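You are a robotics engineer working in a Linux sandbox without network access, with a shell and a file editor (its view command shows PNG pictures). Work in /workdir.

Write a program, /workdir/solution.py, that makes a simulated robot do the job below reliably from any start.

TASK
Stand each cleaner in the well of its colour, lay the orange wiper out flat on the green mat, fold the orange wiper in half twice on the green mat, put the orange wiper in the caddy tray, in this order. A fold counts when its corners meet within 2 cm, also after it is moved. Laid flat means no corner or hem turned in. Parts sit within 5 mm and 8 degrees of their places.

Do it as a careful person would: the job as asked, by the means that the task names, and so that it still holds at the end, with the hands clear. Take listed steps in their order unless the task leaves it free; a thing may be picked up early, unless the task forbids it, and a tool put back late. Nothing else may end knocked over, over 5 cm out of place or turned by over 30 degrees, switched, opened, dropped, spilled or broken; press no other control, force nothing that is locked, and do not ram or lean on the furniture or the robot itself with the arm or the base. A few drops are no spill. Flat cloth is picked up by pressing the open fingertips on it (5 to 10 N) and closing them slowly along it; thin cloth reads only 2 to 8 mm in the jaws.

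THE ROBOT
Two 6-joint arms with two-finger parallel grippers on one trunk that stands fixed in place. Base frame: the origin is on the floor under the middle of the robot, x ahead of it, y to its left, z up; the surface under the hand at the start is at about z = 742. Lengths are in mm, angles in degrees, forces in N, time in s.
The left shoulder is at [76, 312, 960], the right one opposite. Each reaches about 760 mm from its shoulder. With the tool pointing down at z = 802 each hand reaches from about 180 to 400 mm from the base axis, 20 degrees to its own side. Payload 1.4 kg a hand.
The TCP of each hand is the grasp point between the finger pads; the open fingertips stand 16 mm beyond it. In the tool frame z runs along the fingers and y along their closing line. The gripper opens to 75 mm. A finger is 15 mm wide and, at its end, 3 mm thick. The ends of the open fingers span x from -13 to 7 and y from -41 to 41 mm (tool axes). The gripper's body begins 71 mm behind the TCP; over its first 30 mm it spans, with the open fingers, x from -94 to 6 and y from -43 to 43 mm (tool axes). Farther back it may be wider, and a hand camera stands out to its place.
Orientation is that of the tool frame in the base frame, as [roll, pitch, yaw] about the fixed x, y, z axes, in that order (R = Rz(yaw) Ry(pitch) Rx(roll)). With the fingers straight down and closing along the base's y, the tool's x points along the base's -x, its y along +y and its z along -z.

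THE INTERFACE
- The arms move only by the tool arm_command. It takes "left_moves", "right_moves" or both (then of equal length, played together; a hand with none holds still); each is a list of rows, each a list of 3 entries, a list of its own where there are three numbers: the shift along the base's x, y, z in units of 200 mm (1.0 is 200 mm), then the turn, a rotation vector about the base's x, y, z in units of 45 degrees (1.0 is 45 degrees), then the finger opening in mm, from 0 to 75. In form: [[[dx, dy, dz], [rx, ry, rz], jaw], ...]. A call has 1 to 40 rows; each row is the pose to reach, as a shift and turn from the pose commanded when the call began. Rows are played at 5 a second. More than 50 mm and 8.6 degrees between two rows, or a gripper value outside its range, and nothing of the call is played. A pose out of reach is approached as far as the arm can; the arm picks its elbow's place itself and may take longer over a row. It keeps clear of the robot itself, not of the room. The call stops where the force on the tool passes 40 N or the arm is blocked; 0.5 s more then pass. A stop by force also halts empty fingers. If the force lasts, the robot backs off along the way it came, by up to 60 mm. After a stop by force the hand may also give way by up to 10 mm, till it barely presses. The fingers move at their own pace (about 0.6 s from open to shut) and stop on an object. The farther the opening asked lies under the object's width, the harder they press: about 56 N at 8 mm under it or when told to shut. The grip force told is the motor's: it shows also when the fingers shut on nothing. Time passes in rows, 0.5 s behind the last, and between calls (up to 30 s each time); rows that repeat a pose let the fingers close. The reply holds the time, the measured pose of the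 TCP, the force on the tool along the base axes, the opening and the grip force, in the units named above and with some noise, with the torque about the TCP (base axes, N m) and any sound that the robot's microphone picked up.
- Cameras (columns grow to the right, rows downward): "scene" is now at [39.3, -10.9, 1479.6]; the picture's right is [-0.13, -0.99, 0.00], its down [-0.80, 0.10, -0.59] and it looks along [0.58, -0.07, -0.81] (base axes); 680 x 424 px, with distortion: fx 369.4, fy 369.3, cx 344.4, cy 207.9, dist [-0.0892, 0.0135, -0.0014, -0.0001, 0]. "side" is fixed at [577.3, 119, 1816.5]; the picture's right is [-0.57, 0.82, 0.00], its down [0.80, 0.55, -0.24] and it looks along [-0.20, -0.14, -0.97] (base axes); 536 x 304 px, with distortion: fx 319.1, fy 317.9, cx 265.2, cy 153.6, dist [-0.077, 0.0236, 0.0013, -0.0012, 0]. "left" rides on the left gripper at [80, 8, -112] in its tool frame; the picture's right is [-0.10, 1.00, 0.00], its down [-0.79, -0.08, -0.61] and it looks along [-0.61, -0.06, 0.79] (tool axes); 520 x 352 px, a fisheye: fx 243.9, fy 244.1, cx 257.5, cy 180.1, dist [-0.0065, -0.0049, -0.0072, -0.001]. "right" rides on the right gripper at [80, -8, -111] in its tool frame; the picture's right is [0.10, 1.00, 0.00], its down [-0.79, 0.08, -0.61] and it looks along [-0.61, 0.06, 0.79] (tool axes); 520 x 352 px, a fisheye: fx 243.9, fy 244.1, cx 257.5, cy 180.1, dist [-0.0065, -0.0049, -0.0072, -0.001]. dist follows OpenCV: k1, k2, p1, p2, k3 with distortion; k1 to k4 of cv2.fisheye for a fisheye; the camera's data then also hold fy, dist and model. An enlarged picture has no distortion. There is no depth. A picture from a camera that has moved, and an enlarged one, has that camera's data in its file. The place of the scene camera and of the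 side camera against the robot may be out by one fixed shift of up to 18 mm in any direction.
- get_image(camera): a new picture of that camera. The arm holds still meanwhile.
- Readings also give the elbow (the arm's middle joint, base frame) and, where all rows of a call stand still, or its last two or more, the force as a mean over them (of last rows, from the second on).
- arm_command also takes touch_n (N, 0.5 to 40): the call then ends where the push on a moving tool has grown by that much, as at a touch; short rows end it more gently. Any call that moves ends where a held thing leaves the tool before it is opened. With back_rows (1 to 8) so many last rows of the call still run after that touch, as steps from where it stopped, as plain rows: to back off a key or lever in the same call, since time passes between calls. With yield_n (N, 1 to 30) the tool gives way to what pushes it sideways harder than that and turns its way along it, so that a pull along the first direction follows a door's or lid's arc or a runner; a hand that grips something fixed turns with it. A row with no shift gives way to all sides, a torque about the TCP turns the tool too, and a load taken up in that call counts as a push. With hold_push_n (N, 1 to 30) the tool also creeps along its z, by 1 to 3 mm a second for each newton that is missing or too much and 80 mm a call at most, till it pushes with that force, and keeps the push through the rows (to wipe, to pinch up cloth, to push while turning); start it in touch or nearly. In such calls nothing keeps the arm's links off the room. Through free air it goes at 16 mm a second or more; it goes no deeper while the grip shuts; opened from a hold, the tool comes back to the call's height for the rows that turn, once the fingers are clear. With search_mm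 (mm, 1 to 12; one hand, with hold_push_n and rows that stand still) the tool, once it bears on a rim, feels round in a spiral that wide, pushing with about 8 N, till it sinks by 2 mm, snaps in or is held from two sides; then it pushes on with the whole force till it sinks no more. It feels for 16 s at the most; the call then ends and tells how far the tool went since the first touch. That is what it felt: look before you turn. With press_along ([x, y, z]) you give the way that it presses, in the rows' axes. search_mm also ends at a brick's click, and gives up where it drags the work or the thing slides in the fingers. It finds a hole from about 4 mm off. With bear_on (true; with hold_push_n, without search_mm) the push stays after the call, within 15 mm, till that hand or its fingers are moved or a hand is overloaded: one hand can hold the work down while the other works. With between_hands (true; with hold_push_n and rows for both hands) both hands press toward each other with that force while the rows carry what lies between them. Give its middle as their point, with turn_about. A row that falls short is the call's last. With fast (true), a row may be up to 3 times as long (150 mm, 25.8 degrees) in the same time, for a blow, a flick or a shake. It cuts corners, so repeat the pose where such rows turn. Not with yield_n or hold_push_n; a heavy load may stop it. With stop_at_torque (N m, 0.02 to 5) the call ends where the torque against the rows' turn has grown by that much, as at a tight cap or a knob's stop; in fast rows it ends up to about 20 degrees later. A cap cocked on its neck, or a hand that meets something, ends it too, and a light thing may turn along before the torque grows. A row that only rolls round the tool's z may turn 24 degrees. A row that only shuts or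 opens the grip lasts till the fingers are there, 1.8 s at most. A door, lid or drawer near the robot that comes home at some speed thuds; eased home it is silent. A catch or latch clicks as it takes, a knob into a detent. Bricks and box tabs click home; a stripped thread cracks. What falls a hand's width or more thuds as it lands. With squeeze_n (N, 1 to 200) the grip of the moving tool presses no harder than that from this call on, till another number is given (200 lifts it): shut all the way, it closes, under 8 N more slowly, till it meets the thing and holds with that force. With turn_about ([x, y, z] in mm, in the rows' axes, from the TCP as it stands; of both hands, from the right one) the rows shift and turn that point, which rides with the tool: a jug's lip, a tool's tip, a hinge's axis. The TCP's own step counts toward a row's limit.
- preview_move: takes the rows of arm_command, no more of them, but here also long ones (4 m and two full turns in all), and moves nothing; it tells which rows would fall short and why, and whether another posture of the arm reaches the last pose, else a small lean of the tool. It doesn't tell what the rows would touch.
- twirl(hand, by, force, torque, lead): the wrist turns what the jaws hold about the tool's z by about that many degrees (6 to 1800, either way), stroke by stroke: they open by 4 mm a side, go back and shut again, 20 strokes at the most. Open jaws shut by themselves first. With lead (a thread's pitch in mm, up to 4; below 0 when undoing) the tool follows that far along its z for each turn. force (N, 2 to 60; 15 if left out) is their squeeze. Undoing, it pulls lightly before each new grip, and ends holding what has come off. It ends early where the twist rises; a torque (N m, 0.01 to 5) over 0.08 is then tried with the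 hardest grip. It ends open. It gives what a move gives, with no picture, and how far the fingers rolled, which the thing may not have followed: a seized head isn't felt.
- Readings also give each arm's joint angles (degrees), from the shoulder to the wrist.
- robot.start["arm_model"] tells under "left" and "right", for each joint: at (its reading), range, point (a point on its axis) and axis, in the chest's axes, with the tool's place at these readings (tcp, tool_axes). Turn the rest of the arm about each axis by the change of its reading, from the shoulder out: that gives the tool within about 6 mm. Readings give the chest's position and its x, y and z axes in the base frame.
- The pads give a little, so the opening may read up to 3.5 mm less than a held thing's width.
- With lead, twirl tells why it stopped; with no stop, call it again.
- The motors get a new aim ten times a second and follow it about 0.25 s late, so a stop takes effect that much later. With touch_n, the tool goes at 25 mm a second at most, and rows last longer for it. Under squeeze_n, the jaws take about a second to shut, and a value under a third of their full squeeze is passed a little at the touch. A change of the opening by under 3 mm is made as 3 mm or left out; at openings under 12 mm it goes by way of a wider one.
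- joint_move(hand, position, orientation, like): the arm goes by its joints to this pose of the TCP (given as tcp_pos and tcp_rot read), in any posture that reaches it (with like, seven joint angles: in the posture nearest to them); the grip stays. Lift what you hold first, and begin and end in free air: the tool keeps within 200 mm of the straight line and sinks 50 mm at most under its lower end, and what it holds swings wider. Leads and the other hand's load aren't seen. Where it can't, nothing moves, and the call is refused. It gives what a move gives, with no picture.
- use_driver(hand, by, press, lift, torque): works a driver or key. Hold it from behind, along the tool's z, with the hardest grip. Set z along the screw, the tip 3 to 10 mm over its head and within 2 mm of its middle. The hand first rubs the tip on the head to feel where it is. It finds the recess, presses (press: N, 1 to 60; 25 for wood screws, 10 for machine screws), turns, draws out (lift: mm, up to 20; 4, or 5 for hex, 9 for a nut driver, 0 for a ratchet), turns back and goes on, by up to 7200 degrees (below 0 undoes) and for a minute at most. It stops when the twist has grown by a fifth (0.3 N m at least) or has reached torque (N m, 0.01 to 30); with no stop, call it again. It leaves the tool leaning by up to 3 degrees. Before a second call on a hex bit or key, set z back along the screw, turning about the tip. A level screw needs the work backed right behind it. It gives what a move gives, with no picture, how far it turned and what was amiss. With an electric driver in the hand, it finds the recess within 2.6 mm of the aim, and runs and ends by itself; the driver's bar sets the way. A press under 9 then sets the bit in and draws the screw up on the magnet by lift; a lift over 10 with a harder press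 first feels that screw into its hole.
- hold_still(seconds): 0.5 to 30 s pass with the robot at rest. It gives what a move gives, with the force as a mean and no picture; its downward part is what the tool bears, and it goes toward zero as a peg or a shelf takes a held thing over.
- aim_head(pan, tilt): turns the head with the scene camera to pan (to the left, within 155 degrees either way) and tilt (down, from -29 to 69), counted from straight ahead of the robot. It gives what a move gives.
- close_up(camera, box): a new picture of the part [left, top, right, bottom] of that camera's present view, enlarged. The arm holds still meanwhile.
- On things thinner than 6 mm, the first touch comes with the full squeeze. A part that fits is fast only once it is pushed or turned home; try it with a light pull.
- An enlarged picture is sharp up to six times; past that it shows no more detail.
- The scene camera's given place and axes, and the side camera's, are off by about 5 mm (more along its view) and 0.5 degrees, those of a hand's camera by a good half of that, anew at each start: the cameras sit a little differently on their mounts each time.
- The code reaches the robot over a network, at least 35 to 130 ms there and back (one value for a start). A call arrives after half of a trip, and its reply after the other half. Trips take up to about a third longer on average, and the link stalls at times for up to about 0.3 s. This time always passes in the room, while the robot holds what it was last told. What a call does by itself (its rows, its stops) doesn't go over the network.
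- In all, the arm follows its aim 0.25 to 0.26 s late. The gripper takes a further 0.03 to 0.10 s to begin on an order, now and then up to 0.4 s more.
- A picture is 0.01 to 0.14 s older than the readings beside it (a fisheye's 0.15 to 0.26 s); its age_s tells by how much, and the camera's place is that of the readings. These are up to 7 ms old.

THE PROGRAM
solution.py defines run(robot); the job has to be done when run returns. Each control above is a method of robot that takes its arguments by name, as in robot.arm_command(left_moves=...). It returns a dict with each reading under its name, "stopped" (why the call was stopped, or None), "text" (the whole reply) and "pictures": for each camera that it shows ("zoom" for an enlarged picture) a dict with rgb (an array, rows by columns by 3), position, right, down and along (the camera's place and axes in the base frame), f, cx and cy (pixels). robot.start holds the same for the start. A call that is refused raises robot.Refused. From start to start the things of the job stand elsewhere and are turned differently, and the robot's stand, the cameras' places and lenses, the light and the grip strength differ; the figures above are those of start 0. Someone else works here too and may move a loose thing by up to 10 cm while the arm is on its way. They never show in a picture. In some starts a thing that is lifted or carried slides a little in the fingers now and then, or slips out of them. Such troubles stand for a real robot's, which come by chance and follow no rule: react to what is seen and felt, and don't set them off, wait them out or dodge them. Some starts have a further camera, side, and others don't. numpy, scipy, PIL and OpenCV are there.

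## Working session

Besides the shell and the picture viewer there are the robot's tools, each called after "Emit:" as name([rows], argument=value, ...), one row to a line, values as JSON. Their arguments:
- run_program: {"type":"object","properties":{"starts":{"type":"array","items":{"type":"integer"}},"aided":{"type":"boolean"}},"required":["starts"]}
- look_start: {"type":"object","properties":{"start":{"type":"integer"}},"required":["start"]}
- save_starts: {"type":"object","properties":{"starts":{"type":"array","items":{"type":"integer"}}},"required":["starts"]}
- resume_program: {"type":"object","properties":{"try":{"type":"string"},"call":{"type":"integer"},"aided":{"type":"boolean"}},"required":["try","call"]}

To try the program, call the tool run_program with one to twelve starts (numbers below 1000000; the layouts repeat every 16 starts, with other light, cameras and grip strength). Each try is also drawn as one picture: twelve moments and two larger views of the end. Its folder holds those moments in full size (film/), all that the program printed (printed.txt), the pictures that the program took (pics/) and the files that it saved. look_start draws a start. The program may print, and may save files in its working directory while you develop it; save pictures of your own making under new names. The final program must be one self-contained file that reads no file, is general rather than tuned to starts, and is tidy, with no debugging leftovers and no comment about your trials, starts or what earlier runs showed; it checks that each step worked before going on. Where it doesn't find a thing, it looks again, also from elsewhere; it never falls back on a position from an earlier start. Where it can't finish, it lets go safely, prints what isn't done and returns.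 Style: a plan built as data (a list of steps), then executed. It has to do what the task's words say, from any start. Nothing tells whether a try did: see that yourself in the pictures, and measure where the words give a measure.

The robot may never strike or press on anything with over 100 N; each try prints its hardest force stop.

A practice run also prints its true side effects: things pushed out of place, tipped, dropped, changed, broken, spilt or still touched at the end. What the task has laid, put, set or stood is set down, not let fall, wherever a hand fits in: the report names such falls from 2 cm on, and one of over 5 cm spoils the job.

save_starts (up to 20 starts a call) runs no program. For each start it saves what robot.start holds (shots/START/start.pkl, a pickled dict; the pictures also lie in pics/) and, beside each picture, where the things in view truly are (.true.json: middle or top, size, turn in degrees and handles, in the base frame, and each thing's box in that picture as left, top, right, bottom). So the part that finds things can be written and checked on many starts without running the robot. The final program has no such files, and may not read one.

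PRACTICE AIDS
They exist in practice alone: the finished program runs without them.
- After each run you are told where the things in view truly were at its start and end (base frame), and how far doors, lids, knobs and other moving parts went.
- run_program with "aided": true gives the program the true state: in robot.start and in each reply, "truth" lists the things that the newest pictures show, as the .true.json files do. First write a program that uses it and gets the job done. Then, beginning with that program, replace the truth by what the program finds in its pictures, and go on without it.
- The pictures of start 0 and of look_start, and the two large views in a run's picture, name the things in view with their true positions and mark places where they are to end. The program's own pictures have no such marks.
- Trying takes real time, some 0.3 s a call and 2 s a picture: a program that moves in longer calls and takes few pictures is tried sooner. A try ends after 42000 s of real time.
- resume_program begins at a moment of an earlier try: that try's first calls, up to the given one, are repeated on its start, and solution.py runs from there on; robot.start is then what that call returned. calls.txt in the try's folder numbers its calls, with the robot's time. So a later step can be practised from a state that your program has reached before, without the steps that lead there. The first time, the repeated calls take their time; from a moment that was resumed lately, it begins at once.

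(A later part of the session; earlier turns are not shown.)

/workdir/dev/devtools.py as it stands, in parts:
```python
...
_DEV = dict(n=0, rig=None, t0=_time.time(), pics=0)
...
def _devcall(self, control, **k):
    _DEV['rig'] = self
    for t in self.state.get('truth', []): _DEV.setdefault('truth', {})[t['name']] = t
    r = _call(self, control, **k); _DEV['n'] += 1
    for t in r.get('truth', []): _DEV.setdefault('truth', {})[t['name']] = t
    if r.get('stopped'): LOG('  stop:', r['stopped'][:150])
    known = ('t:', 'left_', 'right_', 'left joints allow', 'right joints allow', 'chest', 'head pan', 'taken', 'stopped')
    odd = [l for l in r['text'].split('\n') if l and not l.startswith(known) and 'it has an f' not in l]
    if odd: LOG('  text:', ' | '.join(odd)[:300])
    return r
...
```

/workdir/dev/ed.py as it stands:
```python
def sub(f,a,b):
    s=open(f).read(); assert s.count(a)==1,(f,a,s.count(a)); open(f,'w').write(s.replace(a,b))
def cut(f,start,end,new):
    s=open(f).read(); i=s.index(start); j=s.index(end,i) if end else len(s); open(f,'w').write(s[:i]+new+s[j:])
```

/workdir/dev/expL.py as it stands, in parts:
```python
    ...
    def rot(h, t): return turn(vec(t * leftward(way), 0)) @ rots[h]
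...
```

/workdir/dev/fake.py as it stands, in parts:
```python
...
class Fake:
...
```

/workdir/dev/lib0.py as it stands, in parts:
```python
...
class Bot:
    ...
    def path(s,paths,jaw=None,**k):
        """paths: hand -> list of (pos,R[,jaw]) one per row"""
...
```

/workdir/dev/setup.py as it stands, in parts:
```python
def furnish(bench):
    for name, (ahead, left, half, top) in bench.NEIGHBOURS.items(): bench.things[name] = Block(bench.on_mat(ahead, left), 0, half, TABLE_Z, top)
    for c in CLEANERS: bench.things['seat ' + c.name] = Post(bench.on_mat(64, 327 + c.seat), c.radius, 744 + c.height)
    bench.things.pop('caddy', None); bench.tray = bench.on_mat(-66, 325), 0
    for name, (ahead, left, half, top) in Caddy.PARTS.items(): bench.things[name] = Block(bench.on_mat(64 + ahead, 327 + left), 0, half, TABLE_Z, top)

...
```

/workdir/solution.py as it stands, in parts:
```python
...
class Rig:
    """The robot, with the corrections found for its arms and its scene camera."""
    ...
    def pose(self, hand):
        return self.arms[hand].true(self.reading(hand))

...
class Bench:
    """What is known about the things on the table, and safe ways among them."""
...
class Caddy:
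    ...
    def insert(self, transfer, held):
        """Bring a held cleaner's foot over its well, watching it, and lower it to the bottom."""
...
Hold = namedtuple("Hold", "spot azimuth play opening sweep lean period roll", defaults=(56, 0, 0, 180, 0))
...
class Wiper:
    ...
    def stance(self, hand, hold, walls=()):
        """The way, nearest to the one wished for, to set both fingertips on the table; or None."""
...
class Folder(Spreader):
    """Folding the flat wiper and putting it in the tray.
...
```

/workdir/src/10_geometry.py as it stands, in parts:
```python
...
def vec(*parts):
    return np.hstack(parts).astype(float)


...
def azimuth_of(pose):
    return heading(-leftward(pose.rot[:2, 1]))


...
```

View /workdir/v/m.png

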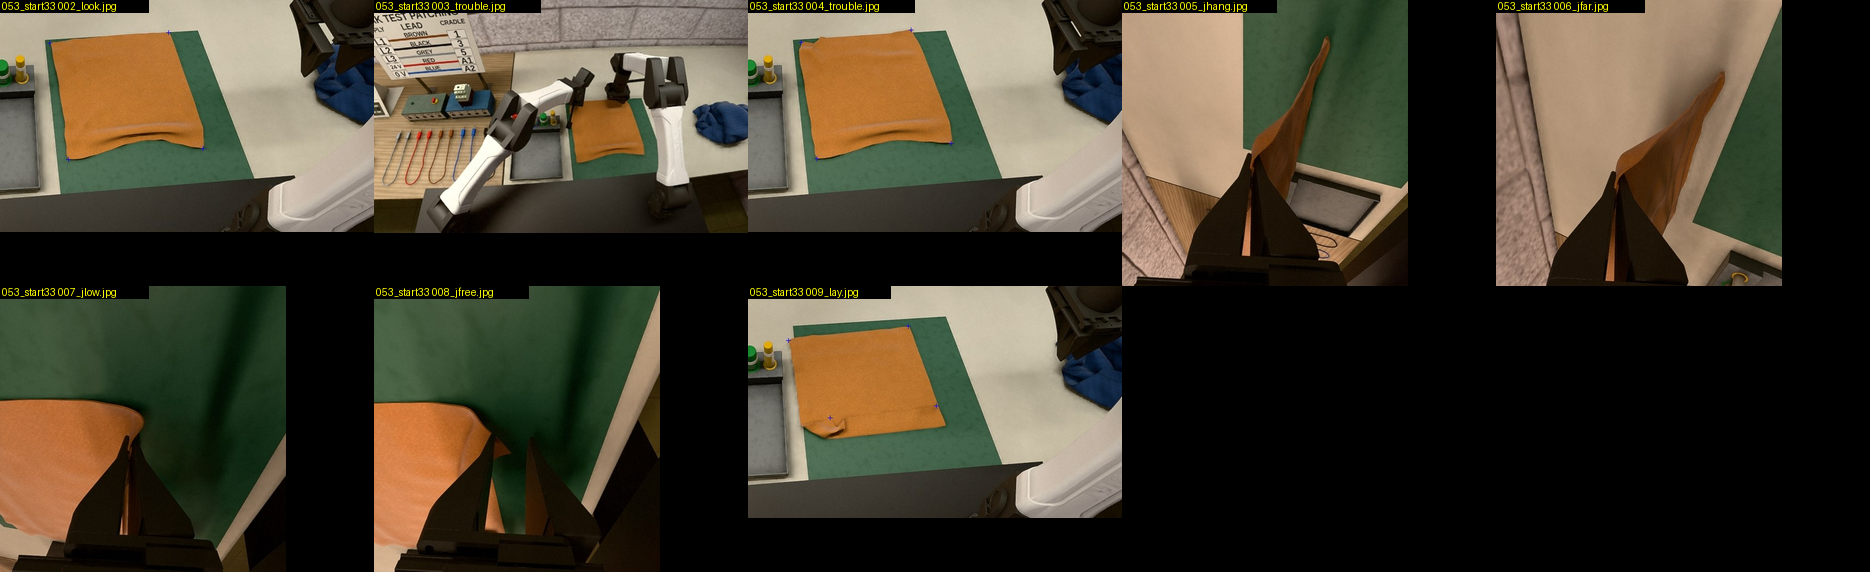

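```bash
cd /workdir
python - <<'E'
import sys; sys.path.insert(0,'dev')
from ed import *
sub('dev/devtools.py',"'taken', 'stopped')","'taken', 'stopped', 'stops so far')")
E
grep -n "G4\|G3\|G1\|G2" dev/expG.py | head; sed -n '/^ROBOT_BODY/,/^$/p;/^def gripper_points/,/^class/p' src/10_geometry.py | head -60; grep -n "def furnish" -A14 dev/setup.py
cd /tmp/dry && cat > m.py <<'E'
import sys,time; sys.path[:0]=['/workdir','/workdir/dev']
import solution as S, numpy as np, os
from fake import Fake
from solution import *
for mat in ((410,-245),(360,-245),(410,-195),(410,-145),(360,-195),(410,-95),(360,-145)):
    r=Fake(1); rig=Rig(r); bench=Bench(rig); bench.mat=vec(mat); S._DEV['rig']=rig; furnish(bench); w=Folder(bench)
    xs=mat[0]+np.arange(95,176,20); print(mat,'x',xs)
    for dy in (155,135,115,95,75,55):
        row=[]
        for x in xs:
            s=w.stance('left',Hold(vec(x,mat[1]+dy),90,3,52,sweep=1,roll=3))
            row.append(f'{azimuth_of(s.pose):4.0f}/{np.degrees(np.arcsin(-s.pose.rot[2,0])):2.0f}' if s else '   -   ')
        print('  ',dy,*row)
E
python m.py
```

```text
def gripper_points(opening):
    """Points on the surface of the hand, in the tool frame."""
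    points = []
    for z, back, thick in ((15, -8, 3), (5, -13, 4), (-5, -21, 7), (-16, -30, 10), (-28, -41, 15),
                           (-39, -55, 22), (-48, -72, 29), (-55, -95, 31), (-70, -95, 31)):
        for x in np.linspace(back, 7, 2 + int(-back / 14)):
            points += [(x, side * (opening / 2 + out), z)
                       for side in (-1, 1) for out in np.linspace(0, thick, 2 + thick // 16)]
    points += itertools.product(np.linspace(-94, 6, 8), np.linspace(-46, 46, 7), (-64, -88))
    for z in (-105, -125, -145, -170, -200, -240):
        points += [(*(vec(-44, 0) + 32 * toward(angle)), z) for angle in range(0, 360, 30)]
    points += [(x, 0, -118) for x in range(0, 70, 14)]
    points += itertools.product((66, 84, 102), (-22, 0, 22), (-102, -120, -138))
    return np.array(points, float)


class Post(namedtuple("Post", "centre radius top")):
ROBOT_BODY = {"shelf": Block(vec(0, 0), 0.0, (183.0, 410.0), 795.0, 872.0),
              "left shoulder": Post(vec(60, 300), 76.0, 1030.0), "right shoulder": Post(vec(60, -300), 76.0, 1030.0)}
TABLE = Block(vec(0, 0), 0.0, (2000.0, 2000.0), 0.0, MAT_Z)
2:def furnish(bench):
3-    for name, (ahead, left, half, top) in bench.NEIGHBOURS.items(): bench.things[name] = Block(bench.on_mat(ahead, left), 0, half, TABLE_Z, top)
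4-    for c in CLEANERS: bench.things['seat ' + c.name] = Post(bench.on_mat(64, 327 + c.seat), c.radius, 744 + c.height)
5-    bench.things.pop('caddy', None); bench.tray = bench.on_mat(-66, 325), 0
6-    for name, (ahead, left, half, top) in Caddy.PARTS.items(): bench.things[name] = Block(bench.on_mat(64 + ahead, 327 + left), 0, half, TABLE_Z, top)
7-
8-def setup(robot):
9-    rig = Rig(robot); bench = Bench(rig); w = Wiper(bench)
10-    if 'green mat' not in _DEV.get('truth', {}):
11-        for t in robot.start.get('truth', []): _DEV.setdefault('truth', {})[t['name']] = t
12-    bench.park(*HANDS); bench.find_mat(); LOG('mat', bench.mat, bench.mat_yaw, rig.scene_error.pos, TRUTH('green mat')['top'])
13-    d = bench.mat - TRUTH('green mat')['top'][:2]
14-    furnish(bench)
15-    for n in ('contact cleaner can', 'alcohol bottle', 'swab tube', 'grease pen'):
16-        t = TRUTH(n)
(410, -245) x [505 525 545 565 585]
   155  -50/30  -40/35  -25/35    -       -   
   135  -50/30  -20/35    -       -       -   
   115  -30/35  -30/35    -       -       -   
   95  -45/35    -       -       -       -   
   75    -       -       -       -       -   
   55    -       -       -       -       -   
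(360, -245) x [455 475 495 515 535]
   155  -50/30  -40/35  -30/25  -25/30  -10/35
   135  -50/20  -40/25  -35/30  -30/30    -   
   115  -55/25  -50/30  -40/30  -30/35    -   
   95  -60/30  -55/30  -40/35    -       -   
   75  -55/30  -55/35    -       -       -   
   55  -65/35    -       -       -       -   
(410, -195) x [505 525 545 565 585]
   155  -50/30  -40/35  -30/25  -25/30    -   
   135  -50/25  -40/25  -35/30  -20/35    -   
   115  -55/25  -50/30  -40/30  -30/35    -   
   95  -60/30  -50/30  -40/35    -       -   
   75  -55/30  -55/35    -       -       -   
   55  -65/35    -       -       -       -   
(410, -145) x [505 525 545 565 585]
   155  -50/30  -40/35  -30/25  -25/25  -20/30
   135  -50/15  -40/20  -35/25  -30/25  -25/30
   115  -55/20  -50/25  -40/25  -35/30  -30/35
   95  -60/25  -55/30  -45/30  -40/30  -40/35
   75  -65/25  -60/30  -55/35  -55/35    -   
   55  -85/35  -75/35  -60/35  -40/35    -   
(360, -195) x [455 475 495 515 535]
   155 -110/15 -100/25  -95/30  -90/35  -85/35
   135 -110/25 -100/30 -100/35  -90/35  -25/30
   115  -55/20  -50/20  -40/25  -35/25  -35/30
   95   75/-15  -55/30  -50/25  -45/30  -40/35
   75  -75/25  -60/30  -65/30  -65/35  -50/35
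   55  -90/35  -85/35  -70/35  -55/35    -   
(410, -95) x [505 525 545 565 585]
   155 -110/-0 -100/20  -95/30 -140/-25 -145/-25
   135   85/ 5 -100/25 -140/-20 -145/-25  -25/25
   115   85/ 0   85/-10  -40/20  -35/25  -35/30
   95   85/-10   85/-15  -50/25  -45/25  -50/30
   75  -90/25   85/-20  -75/30  -65/35  -60/35
   55  -90/30  -90/35  -80/35  -65/35  -55/35
(360, -145) x [455 475 495 515 535]
   155 -110/-0 -100/10  -90/15  -90/25  -90/30
   135   75/10 -100/15  -90/20  -90/25  -90/35
   115   75/ 0 -100/20  -90/25  -90/30  -85/35
   95  -90/15 -100/25  -90/30  -90/35  -70/30
   75  -90/20  -90/25  -90/30  -75/30  -75/35
   55  -90/25  -90/30  -90/35  -80/35  -70/35
```

```bash
cd /workdir && sed -n '/    def lay/,/def is_flat/p' old/src_051/70_spread.py; sed -n '/^class Arm/,$p' src/10_geometry.py; sed -n '/^def tool/,/^def gripper_points/p' src/10_geometry.py
```

```text
    def lay(self, stances, way):
        """Take the wiper up with both hands, let it hang open and draw it onto the mat, outward or inward by way."""
        rig, target = self.rig, self.target()
        if not self.pinch(stances):
            raise Trouble("the fingers have missed the wiper")
        span = rig.tip("left") - rig.tip("right")
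        azimuths = {hand: azimuth_of(rig.pose(hand)) + wrap(90 - heading(span)) for hand in HANDS}
        square = {"left": -88, "right": 88 if azimuths["right"] > -10 else -88}
        azimuths = {hand: square[hand] + np.clip(wrap(azimuths[hand] - 90, 180), -20, 20) for hand in HANDS}

        def leg(x, height, tilt=0):
            y = target[1] + max(100 - gap / 2, 0)
            return {hand: Pose(vec(x, y + SIDE[hand] * gap / 2, MAT_Z + height),
                               turn([0, -way * tilt, 0]) @ tool(azimuths[hand], 0)) for hand in HANDS}

        def drop():
            return np.hypot(WIPER_SIZE - DEPTH() - 26, max(260 - gap, 0))

        gap, start = length(span) - 3, 215 if way > 0 else 620
        self.lead([{hand: Pose(at_height(rig.tip(hand), MAT_Z + 120), tool(azimuth_of(rig.pose(hand)), 0)) for hand in HANDS},
                   leg(390, drop() + 40)], 36)
        if gap < WIPER_SIZE - 42:
            gap = self.stretch() - 5
        JAWS(self, 'hang')  #dev
        end = 475 if way > 0 else target[0] - WIPER_SIZE / 2 + DEPTH() + 36
        self.lead([leg(start, drop() + 15)], 25)
        rig.wait(0.8)
        self.lead([leg(start + 50 * way, drop() - 12), leg(end - 20 * way, DEPTH() - 16, 30)], 26)
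        JAWS(self, 'low')  #dev
        last = {hand: Pose(tip, self.bench.aloft(hand, tip + [36 * way, 0, 20], rot, 4, opening=56).rot)
                for hand, (tip, rot) in leg(end, 9).items()}
        self.lead([leg(end - 35 * way, 12, 30), last], 12)
        JAWS(self, 'down')  #dev
        self.last_held = [rig.tip(hand)[:2] for hand in HANDS]
        self.press(HANDS, 3, 5)
        self.rub({hand: vec(30 * way, 8 * SIDE[hand]) for hand in HANDS}, 3, 56)
        JAWS(self, 'open')  #dev
        self.rub({hand: vec(8 * way, 14 * SIDE[hand]) for hand in HANDS}, 3)
        JAWS(self, 'free')  #dev
        self.raise_hands(HANDS)
        self.bench.park(*HANDS)

    def pull(self, shape):
        """Draw the open wiper to its place by the two corners that go ahead, and those apart."""
        way = np.sign(self.target()[0] - shape.middle[0])
        corners = dict(zip(HANDS, shape.quad(0)[[2, 1] if way > 0 else [3, 0]]))
        outward = {hand: vec(way, SIDE[hand]) for hand in HANDS}
        corners = {hand: shape.nearest(corner + 20 * outward[hand]) for hand, corner in corners.items()}
        self.hover(self.stances({hand: Hold(corners[hand] - 20 * outward[hand], 0, 90, 4) for hand in HANDS}))
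        self.press(HANDS, 3, 6)
        self.slide({hand: self.target() + (WIPER_SIZE / 2 - 20) * outward[hand] for hand in HANDS}, 3)
        JAWS(self, 'pulled')  #dev
        self.raise_hands(HANDS)
        self.bench.park(*HANDS)

    def is_flat(self):
class Arm:
    """The joints of one arm, and how far the hand truly lies from its readings."""

    LIMITS = np.array([[-110.0, -60, 26, -88, -70, -118], [110, 118, 170, 88, 70, 118]])
    WRIST, MOTOR = vec(44.0, 0.0, 166.3), 42.0  # from the wrist to the TCP; the radius of the wrist's motor
    SAG = vec(0, 0.065, 0.1, 0.25, 0.7, 0)  # degrees for each N m that a joint bears
    # The errors are: six joint zeros, shift and tilt of the base, turn and shift of the camera.
    USUAL_ERRORS = vec(0, -0.6, 0.3, np.zeros(6), 0.1, -0.7, np.zeros(6))
    ERROR_SPREAD = vec(0.5, 0.5, 0.5, 1.3, 1.5, 3, 5, 5, 5, 0.2, 0.3, 0.3, 0.3, 0.3, 2.8, 2.8, 2.8)

    def __init__(self, hand):
        self.base = vec(60, 300 * SIDE[hand], 960)
        self.errors = self.USUAL_ERRORS

    def bearing(self, point):
        return heading(point[..., :2] - self.base[:2])

    def angles(self, pose):
        """Joint angles, from the base to the wrist, for one pose or an array of them."""
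        upper_arm, forearm = 264.0, np.hypot(245.0, 60.0)
        wrist = pose.pos - pose.rot @ self.WRIST - self.base
        swing = heading(wrist)
        hand = turn(-np.multiply.outer(swing, UP)) @ pose.rot * [-1, 1, -1]
        pitch = np.arctan2(hand[..., 0, 2], hand[..., 2, 2])
        out = length(wrist[..., :2]) - 20.0 + 74.0 * np.sin(pitch)
        rise = wrist[..., 2] + 74.0 * np.cos(pitch)
        bend = np.arccos(np.clip((out ** 2 + rise ** 2 - upper_arm ** 2 - forearm ** 2)
                                 / (2 * upper_arm * forearm), -1, 1))
        shoulder = np.arctan2(out, rise) - np.arctan2(forearm * np.sin(bend), upper_arm + forearm * np.cos(bend))
        elbow = bend + np.arctan2(60.0, 245.0)
        return np.degrees(np.stack([np.radians(swing), shoulder, elbow, pitch + np.pi - shoulder - elbow,
                                    -np.arcsin(np.clip(hand[..., 1, 2], -1, 1)),
                                    np.arctan2(hand[..., 1, 0], hand[..., 1, 1])], axis=-1))

    def links(self, angles):
        """Axis and place of each joint, and the pose of the tool."""
        axes, places, place, rot = [], [], self.base, np.eye(3)
        chain = ((2, (20, 0, 0)), (1, (0, 0, 264)), (1, (-60, 0, 245)),
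                 (1, (0, 0, -74)), (0, (0, 0, 0)), (2, (-44, 0, -166.3)))
        for angle, (axis, link) in zip(angles - [0, 0, 0, 180, 0, 0], chain):
            axes.append(rot[:, axis])
            places.append(place)
            rot = rot @ turn(angle * np.eye(3)[axis])
            place = place + rot @ link
        return np.array(axes), np.array(places), Pose(place, rot * [-1, 1, -1])

    def slack(self, angles):
        """How far the joints stand from their readings."""
        axes, places, pose = self.links(angles)
        centres = np.vstack([(places[1:4] + places[2:5]) / 2,
                             places[4] + [[0, 0, 30], [15, 0, 90]] @ pose.rot.T])
        moments = np.cross(centres - places[:, None], -0.00981 * UP) * vec(1.2, 1.0, 0.4, 0.4, 0.7)[:, None]
        return self.errors[:6] + self.SAG * np.triu(np.einsum("jmk,jk->jm", moments, axes), -1).sum(axis=1)

    def true(self, read):
        angles, tilt = self.angles(read), turn(vec(self.errors[9:11], 0))
        pose = self.links(angles + self.slack(angles))[2]
        return Pose(self.base + self.errors[6:9] + tilt @ (pose.pos - self.base), tilt @ pose.rot)

    def true_angles(self, pose):
        tilt = turn(vec(self.errors[9:11], 0))
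        return self.angles(Pose(self.base + (pose.pos - self.base - self.errors[6:9]) @ tilt, tilt.T @ pose.rot))

    def told(self, pose):
        """What the arm has to read for the hand to be truly at this pose."""
        angles = self.true_angles(pose)
        return self.links(angles - self.slack(angles))[2]

    def room(self, pose):
        """Degrees left to the nearest joint limit; below 0 if out of reach."""
        angles = self.true_angles(pose) - self.errors[:6]
        return np.minimum(angles - self.LIMITS[0], self.LIMITS[1] - angles).min(axis=-1)

    def motor(self, pose):
        """The middle of the motor that stands out from the wrist, for one pose or an array of them."""
        wrist = pose.pos - pose.rot @ self.WRIST
        return wrist + 70 * unit(np.cross(pose.rot[..., 2], at_height(leftward(wrist[..., :2] - self.base[:2]), 0)))

    def limbs(self, pose):
        """The upper arm, the forearm and the wrist, as obstacles to the other hand."""
        joints, motor = self.links(self.true_angles(pose))[1], self.motor(pose)
        return [Link(joints[1], joints[2], 60.0), Link(joints[2], joints[3], 55.0),
                Link(joints[3], motor, self.MOTOR), Link(joints[4], motor, self.MOTOR)]

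    def clearance(self, pose, points, obstacles):
        """The least distance from points of the tool, and from the wrist's motor, to the obstacles."""
        motor = self.motor(pose)
        return np.min([clearance(pose, points, obstacles)]
                      + [thing.distance(motor) - self.MOTOR for thing in obstacles if not isinstance(thing, Wall)], axis=0)

    def camera(self, read, mount):
        """The true pose of a camera that is said to sit at mount in the tool frame."""
        pose = self.true(read)
        return Pose(pose.pos + pose.rot @ (mount.pos + self.errors[14:]),
                    pose.rot @ turn(self.errors[11:14]) @ mount.rot)

    def swing_to(self, start, end, draw):
        """Poses on the way that turns all joints evenly, with the hand drawn in on the way by draw."""
        first, last = self.angles(start), self.angles(end)
        poses = []
        for share in np.linspace(0, 1, 21)[1:-1]:
            pose = self.links(first + (last - first) * share)[2]
            poses.append(shifted(pose, vec(-draw * np.sin(np.pi * share) * toward(self.bearing(pose.pos)), 0)))
        return poses + [end]


def gripper_points(opening):
    """Points on the surface of the hand, in the tool frame."""
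    points = []
    for z, back, thick in ((15, -8, 3), (5, -13, 4), (-5, -21, 7), (-16, -30, 10), (-28, -41, 15),
                           (-39, -55, 22), (-48, -72, 29), (-55, -95, 31), (-70, -95, 31)):
        for x in np.linspace(back, 7, 2 + int(-back / 14)):
            points += [(x, side * (opening / 2 + out), z)
                       for side in (-1, 1) for out in np.linspace(0, thick, 2 + thick // 16)]
    points += itertools.product(np.linspace(-94, 6, 8), np.linspace(-46, 46, 7), (-64, -88))
    for z in (-105, -125, -145, -170, -200, -240):
        points += [(*(vec(-44, 0) + 32 * toward(angle)), z) for angle in range(0, 360, 30)]
    points += [(x, 0, -118) for x in range(0, 70, 14)]
    points += itertools.product((66, 84, 102), (-22, 0, 22), (-102, -120, -138))
    return np.array(points, float)


class Post(namedtuple("Post", "centre radius top")):
    """An upright cylinder that stands on the table."""

    def distance(self, points):
        flat = np.sqrt((points[..., 0] - self.centre[0]) ** 2 + (points[..., 1] - self.centre[1]) ** 2)
        return outside(flat - self.radius, points[..., 2] - self.top)


class Block(namedtuple("Block", "centre yaw half bottom top")):
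    """An upright box."""

    def distance(self, points):
        (cos, sin), x, y = toward(self.yaw), points[..., 0] - self.centre[0], points[..., 1] - self.centre[1]
        flat = outside(abs(x * cos + y * sin) - self.half[0], abs(y * cos - x * sin) - self.half[1])
        return outside(flat, np.maximum(points[..., 2] - self.top, self.bottom - points[..., 2]))


class Wall(namedtuple("Wall", "point normal")):
    """An upright plane; the free side is the one that the normal points to."""

    def distance(self, points):
        return (points[..., :2] - self.point) @ self.normal


class Link(namedtuple("Link", "start end radius")):
    """A rod with round ends."""

    def distance(self, points):
        along = self.end - self.start
        share = np.clip((points - self.start) @ along / (along @ along), 0, 1)
        return length(points - self.start - share[..., None] * along) - self.radius


class Cloud(KDTree):
    """A thing that is known by points on its surface."""

    def distance(self, points):
        return self.query(points, distance_upper_bound=90)[0].clip(max=90) - 8


def walls_between(tips):
    """For each hand, a wall half way to the other hand's fingertips, if that hand is at work too."""
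    return {hand: [Wall((tip + tips[OTHER[hand]])[:2] / 2, unit((tip - tips[OTHER[hand]])[:2]))]
            if len(tips) > 1 else [] for hand, tip in tips.items()}


def outside(a, b):
    return np.sqrt(np.maximum(a, 0) ** 2 + np.maximum(b, 0) ** 2) + np.minimum(np.maximum(a, b), 0)


def placed(pose, points):
    """Where points of the tool are, for one pose or an array of them."""
    return points @ np.swapaxes(pose.rot, -1, -2) + pose.pos[..., None, :]


def clearance(pose, points, obstacles):
    """The least distance from points of the tool to the obstacles, for one pose or an array of them."""
    cloud = placed(pose, points)
    return np.min([thing.distance(cloud).min(axis=-1) for thing in obstacles], axis=0)


ROBOT_BODY = {"shelf": Block(vec(0, 0), 0.0, (183.0, 410.0), 795.0, 872.0),
              "left shoulder": Post(vec(60, 300), 76.0, 1030.0), "right shoulder": Post(vec(60, -300), 76.0, 1030.0)}
TABLE = Block(vec(0, 0), 0.0, (2000.0, 2000.0), 0.0, MAT_Z)
def tool(azimuth, lean):
    """Tool axes with a level closing line and the fingers leaning toward azimuth."""
    angles = np.stack(np.broadcast_arrays(azimuth, np.negative(lean)), axis=-1)
    return Rotation.from_euler("ZY", angles, degrees=True).as_matrix() * [-1.0, 1.0, -1.0]


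def azimuth_of(pose):
    return heading(-leftward(pose.rot[:2, 1]))


def tip_pose(point, rot):
    """The pose that puts the fingertips at a point."""
    return Pose(point - rot @ FINGERTIP, rot)


def tip_of(pose):
    return pose.pos + pose.rot @ FINGERTIP


def stacked(poses):
    return Pose(*map(np.array, zip(*poses)))


def shifted(pose, shift):
    return Pose(pose.pos + shift, pose.rot)


def between(start, end, share):
    return Pose(start.pos + share * (end.pos - start.pos),
                turn(share * turn_between(start.rot, end.rot)) @ start.rot)


# --------------------------------------------------------- arm and gripper

class Arm:
    """The joints of one arm, and how far the hand truly lies from its readings."""

    LIMITS = np.array([[-110.0, -60, 26, -88, -70, -118], [110, 118, 170, 88, 70, 118]])
    WRIST, MOTOR = vec(44.0, 0.0, 166.3), 42.0  # from the wrist to the TCP; the radius of the wrist's motor
    SAG = vec(0, 0.065, 0.1, 0.25, 0.7, 0)  # degrees for each N m that a joint bears
    # The errors are: six joint zeros, shift and tilt of the base, turn and shift of the camera.
    USUAL_ERRORS = vec(0, -0.6, 0.3, np.zeros(6), 0.1, -0.7, np.zeros(6))
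    ERROR_SPREAD = vec(0.5, 0.5, 0.5, 1.3, 1.5, 3, 5, 5, 5, 0.2, 0.3, 0.3, 0.3, 0.3, 2.8, 2.8, 2.8)

    def __init__(self, hand):
        self.base = vec(60, 300 * SIDE[hand], 960)
        self.errors = self.USUAL_ERRORS

    def bearing(self, point):
        return heading(point[..., :2] - self.base[:2])

    def angles(self, pose):
        """Joint angles, from the base to the wrist, for one pose or an array of them."""
        upper_arm, forearm = 264.0, np.hypot(245.0, 60.0)
        wrist = pose.pos - pose.rot @ self.WRIST - self.base
        swing = heading(wrist)
        hand = turn(-np.multiply.outer(swing, UP)) @ pose.rot * [-1, 1, -1]
        pitch = np.arctan2(hand[..., 0, 2], hand[..., 2, 2])
        out = length(wrist[..., :2]) - 20.0 + 74.0 * np.sin(pitch)
        rise = wrist[..., 2] + 74.0 * np.cos(pitch)
        bend = np.arccos(np.clip((out ** 2 + rise ** 2 - upper_arm ** 2 - forearm ** 2)
                                 / (2 * upper_arm * forearm), -1, 1))
        shoulder = np.arctan2(out, rise) - np.arctan2(forearm * np.sin(bend), upper_arm + forearm * np.cos(bend))
        elbow = bend + np.arctan2(60.0, 245.0)
        return np.degrees(np.stack([np.radians(swing), shoulder, elbow, pitch + np.pi - shoulder - elbow,
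                                    -np.arcsin(np.clip(hand[..., 1, 2], -1, 1)),
                                    np.arctan2(hand[..., 1, 0], hand[..., 1, 1])], axis=-1))

    def links(self, angles):
        """Axis and place of each joint, and the pose of the tool."""
        axes, places, place, rot = [], [], self.base, np.eye(3)
        chain = ((2, (20, 0, 0)), (1, (0, 0, 264)), (1, (-60, 0, 245)),
                 (1, (0, 0, -74)), (0, (0, 0, 0)), (2, (-44, 0, -166.3)))
        for angle, (axis, link) in zip(angles - [0, 0, 0, 180, 0, 0], chain):
            axes.append(rot[:, axis])
            places.append(place)
            rot = rot @ turn(angle * np.eye(3)[axis])
            place = place + rot @ link
        return np.array(axes), np.array(places), Pose(place, rot * [-1, 1, -1])

    def slack(self, angles):
        """How far the joints stand from their readings."""
        axes, places, pose = self.links(angles)
        centres = np.vstack([(places[1:4] + places[2:5]) / 2,
                             places[4] + [[0, 0, 30], [15, 0, 90]] @ pose.rot.T])
        moments = np.cross(centres - places[:, None], -0.00981 * UP) * vec(1.2, 1.0, 0.4, 0.4, 0.7)[:, None]
        return self.errors[:6] + self.SAG * np.triu(np.einsum("jmk,jk->jm", moments, axes), -1).sum(axis=1)

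    def true(self, read):
        angles, tilt = self.angles(read), turn(vec(self.errors[9:11], 0))
        pose = self.links(angles + self.slack(angles))[2]
        return Pose(self.base + self.errors[6:9] + tilt @ (pose.pos - self.base), tilt @ pose.rot)

    def true_angles(self, pose):
        tilt = turn(vec(self.errors[9:11], 0))
        return self.angles(Pose(self.base + (pose.pos - self.base - self.errors[6:9]) @ tilt, tilt.T @ pose.rot))

    def told(self, pose):
        """What the arm has to read for the hand to be truly at this pose."""
        angles = self.true_angles(pose)
        return self.links(angles - self.slack(angles))[2]

    def room(self, pose):
        """Degrees left to the nearest joint limit; below 0 if out of reach."""
        angles = self.true_angles(pose) - self.errors[:6]
        return np.minimum(angles - self.LIMITS[0], self.LIMITS[1] - angles).min(axis=-1)

    def motor(self, pose):
        """The middle of the motor that stands out from the wrist, for one pose or an array of them."""
        wrist = pose.pos - pose.rot @ self.WRIST
        return wrist + 70 * unit(np.cross(pose.rot[..., 2], at_height(leftward(wrist[..., :2] - self.base[:2]), 0)))

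    def limbs(self, pose):
        """The upper arm, the forearm and the wrist, as obstacles to the other hand."""
        joints, motor = self.links(self.true_angles(pose))[1], self.motor(pose)
        return [Link(joints[1], joints[2], 60.0), Link(joints[2], joints[3], 55.0),
                Link(joints[3], motor, self.MOTOR), Link(joints[4], motor, self.MOTOR)]

    def clearance(self, pose, points, obstacles):
        """The least distance from points of the tool, and from the wrist's motor, to the obstacles."""
        motor = self.motor(pose)
        return np.min([clearance(pose, points, obstacles)]
                      + [thing.distance(motor) - self.MOTOR for thing in obstacles if not isinstance(thing, Wall)], axis=0)

    def camera(self, read, mount):
        """The true pose of a camera that is said to sit at mount in the tool frame."""
        pose = self.true(read)
        return Pose(pose.pos + pose.rot @ (mount.pos + self.errors[14:]),
                    pose.rot @ turn(self.errors[11:14]) @ mount.rot)

    def swing_to(self, start, end, draw):
        """Poses on the way that turns all joints evenly, with the hand drawn in on the way by draw."""
        first, last = self.angles(start), self.angles(end)
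        poses = []
        for share in np.linspace(0, 1, 21)[1:-1]:
            pose = self.links(first + (last - first) * share)[2]
            poses.append(shifted(pose, vec(-draw * np.sin(np.pi * share) * toward(self.bearing(pose.pos)), 0)))
        return poses + [end]


def gripper_points(opening):
```

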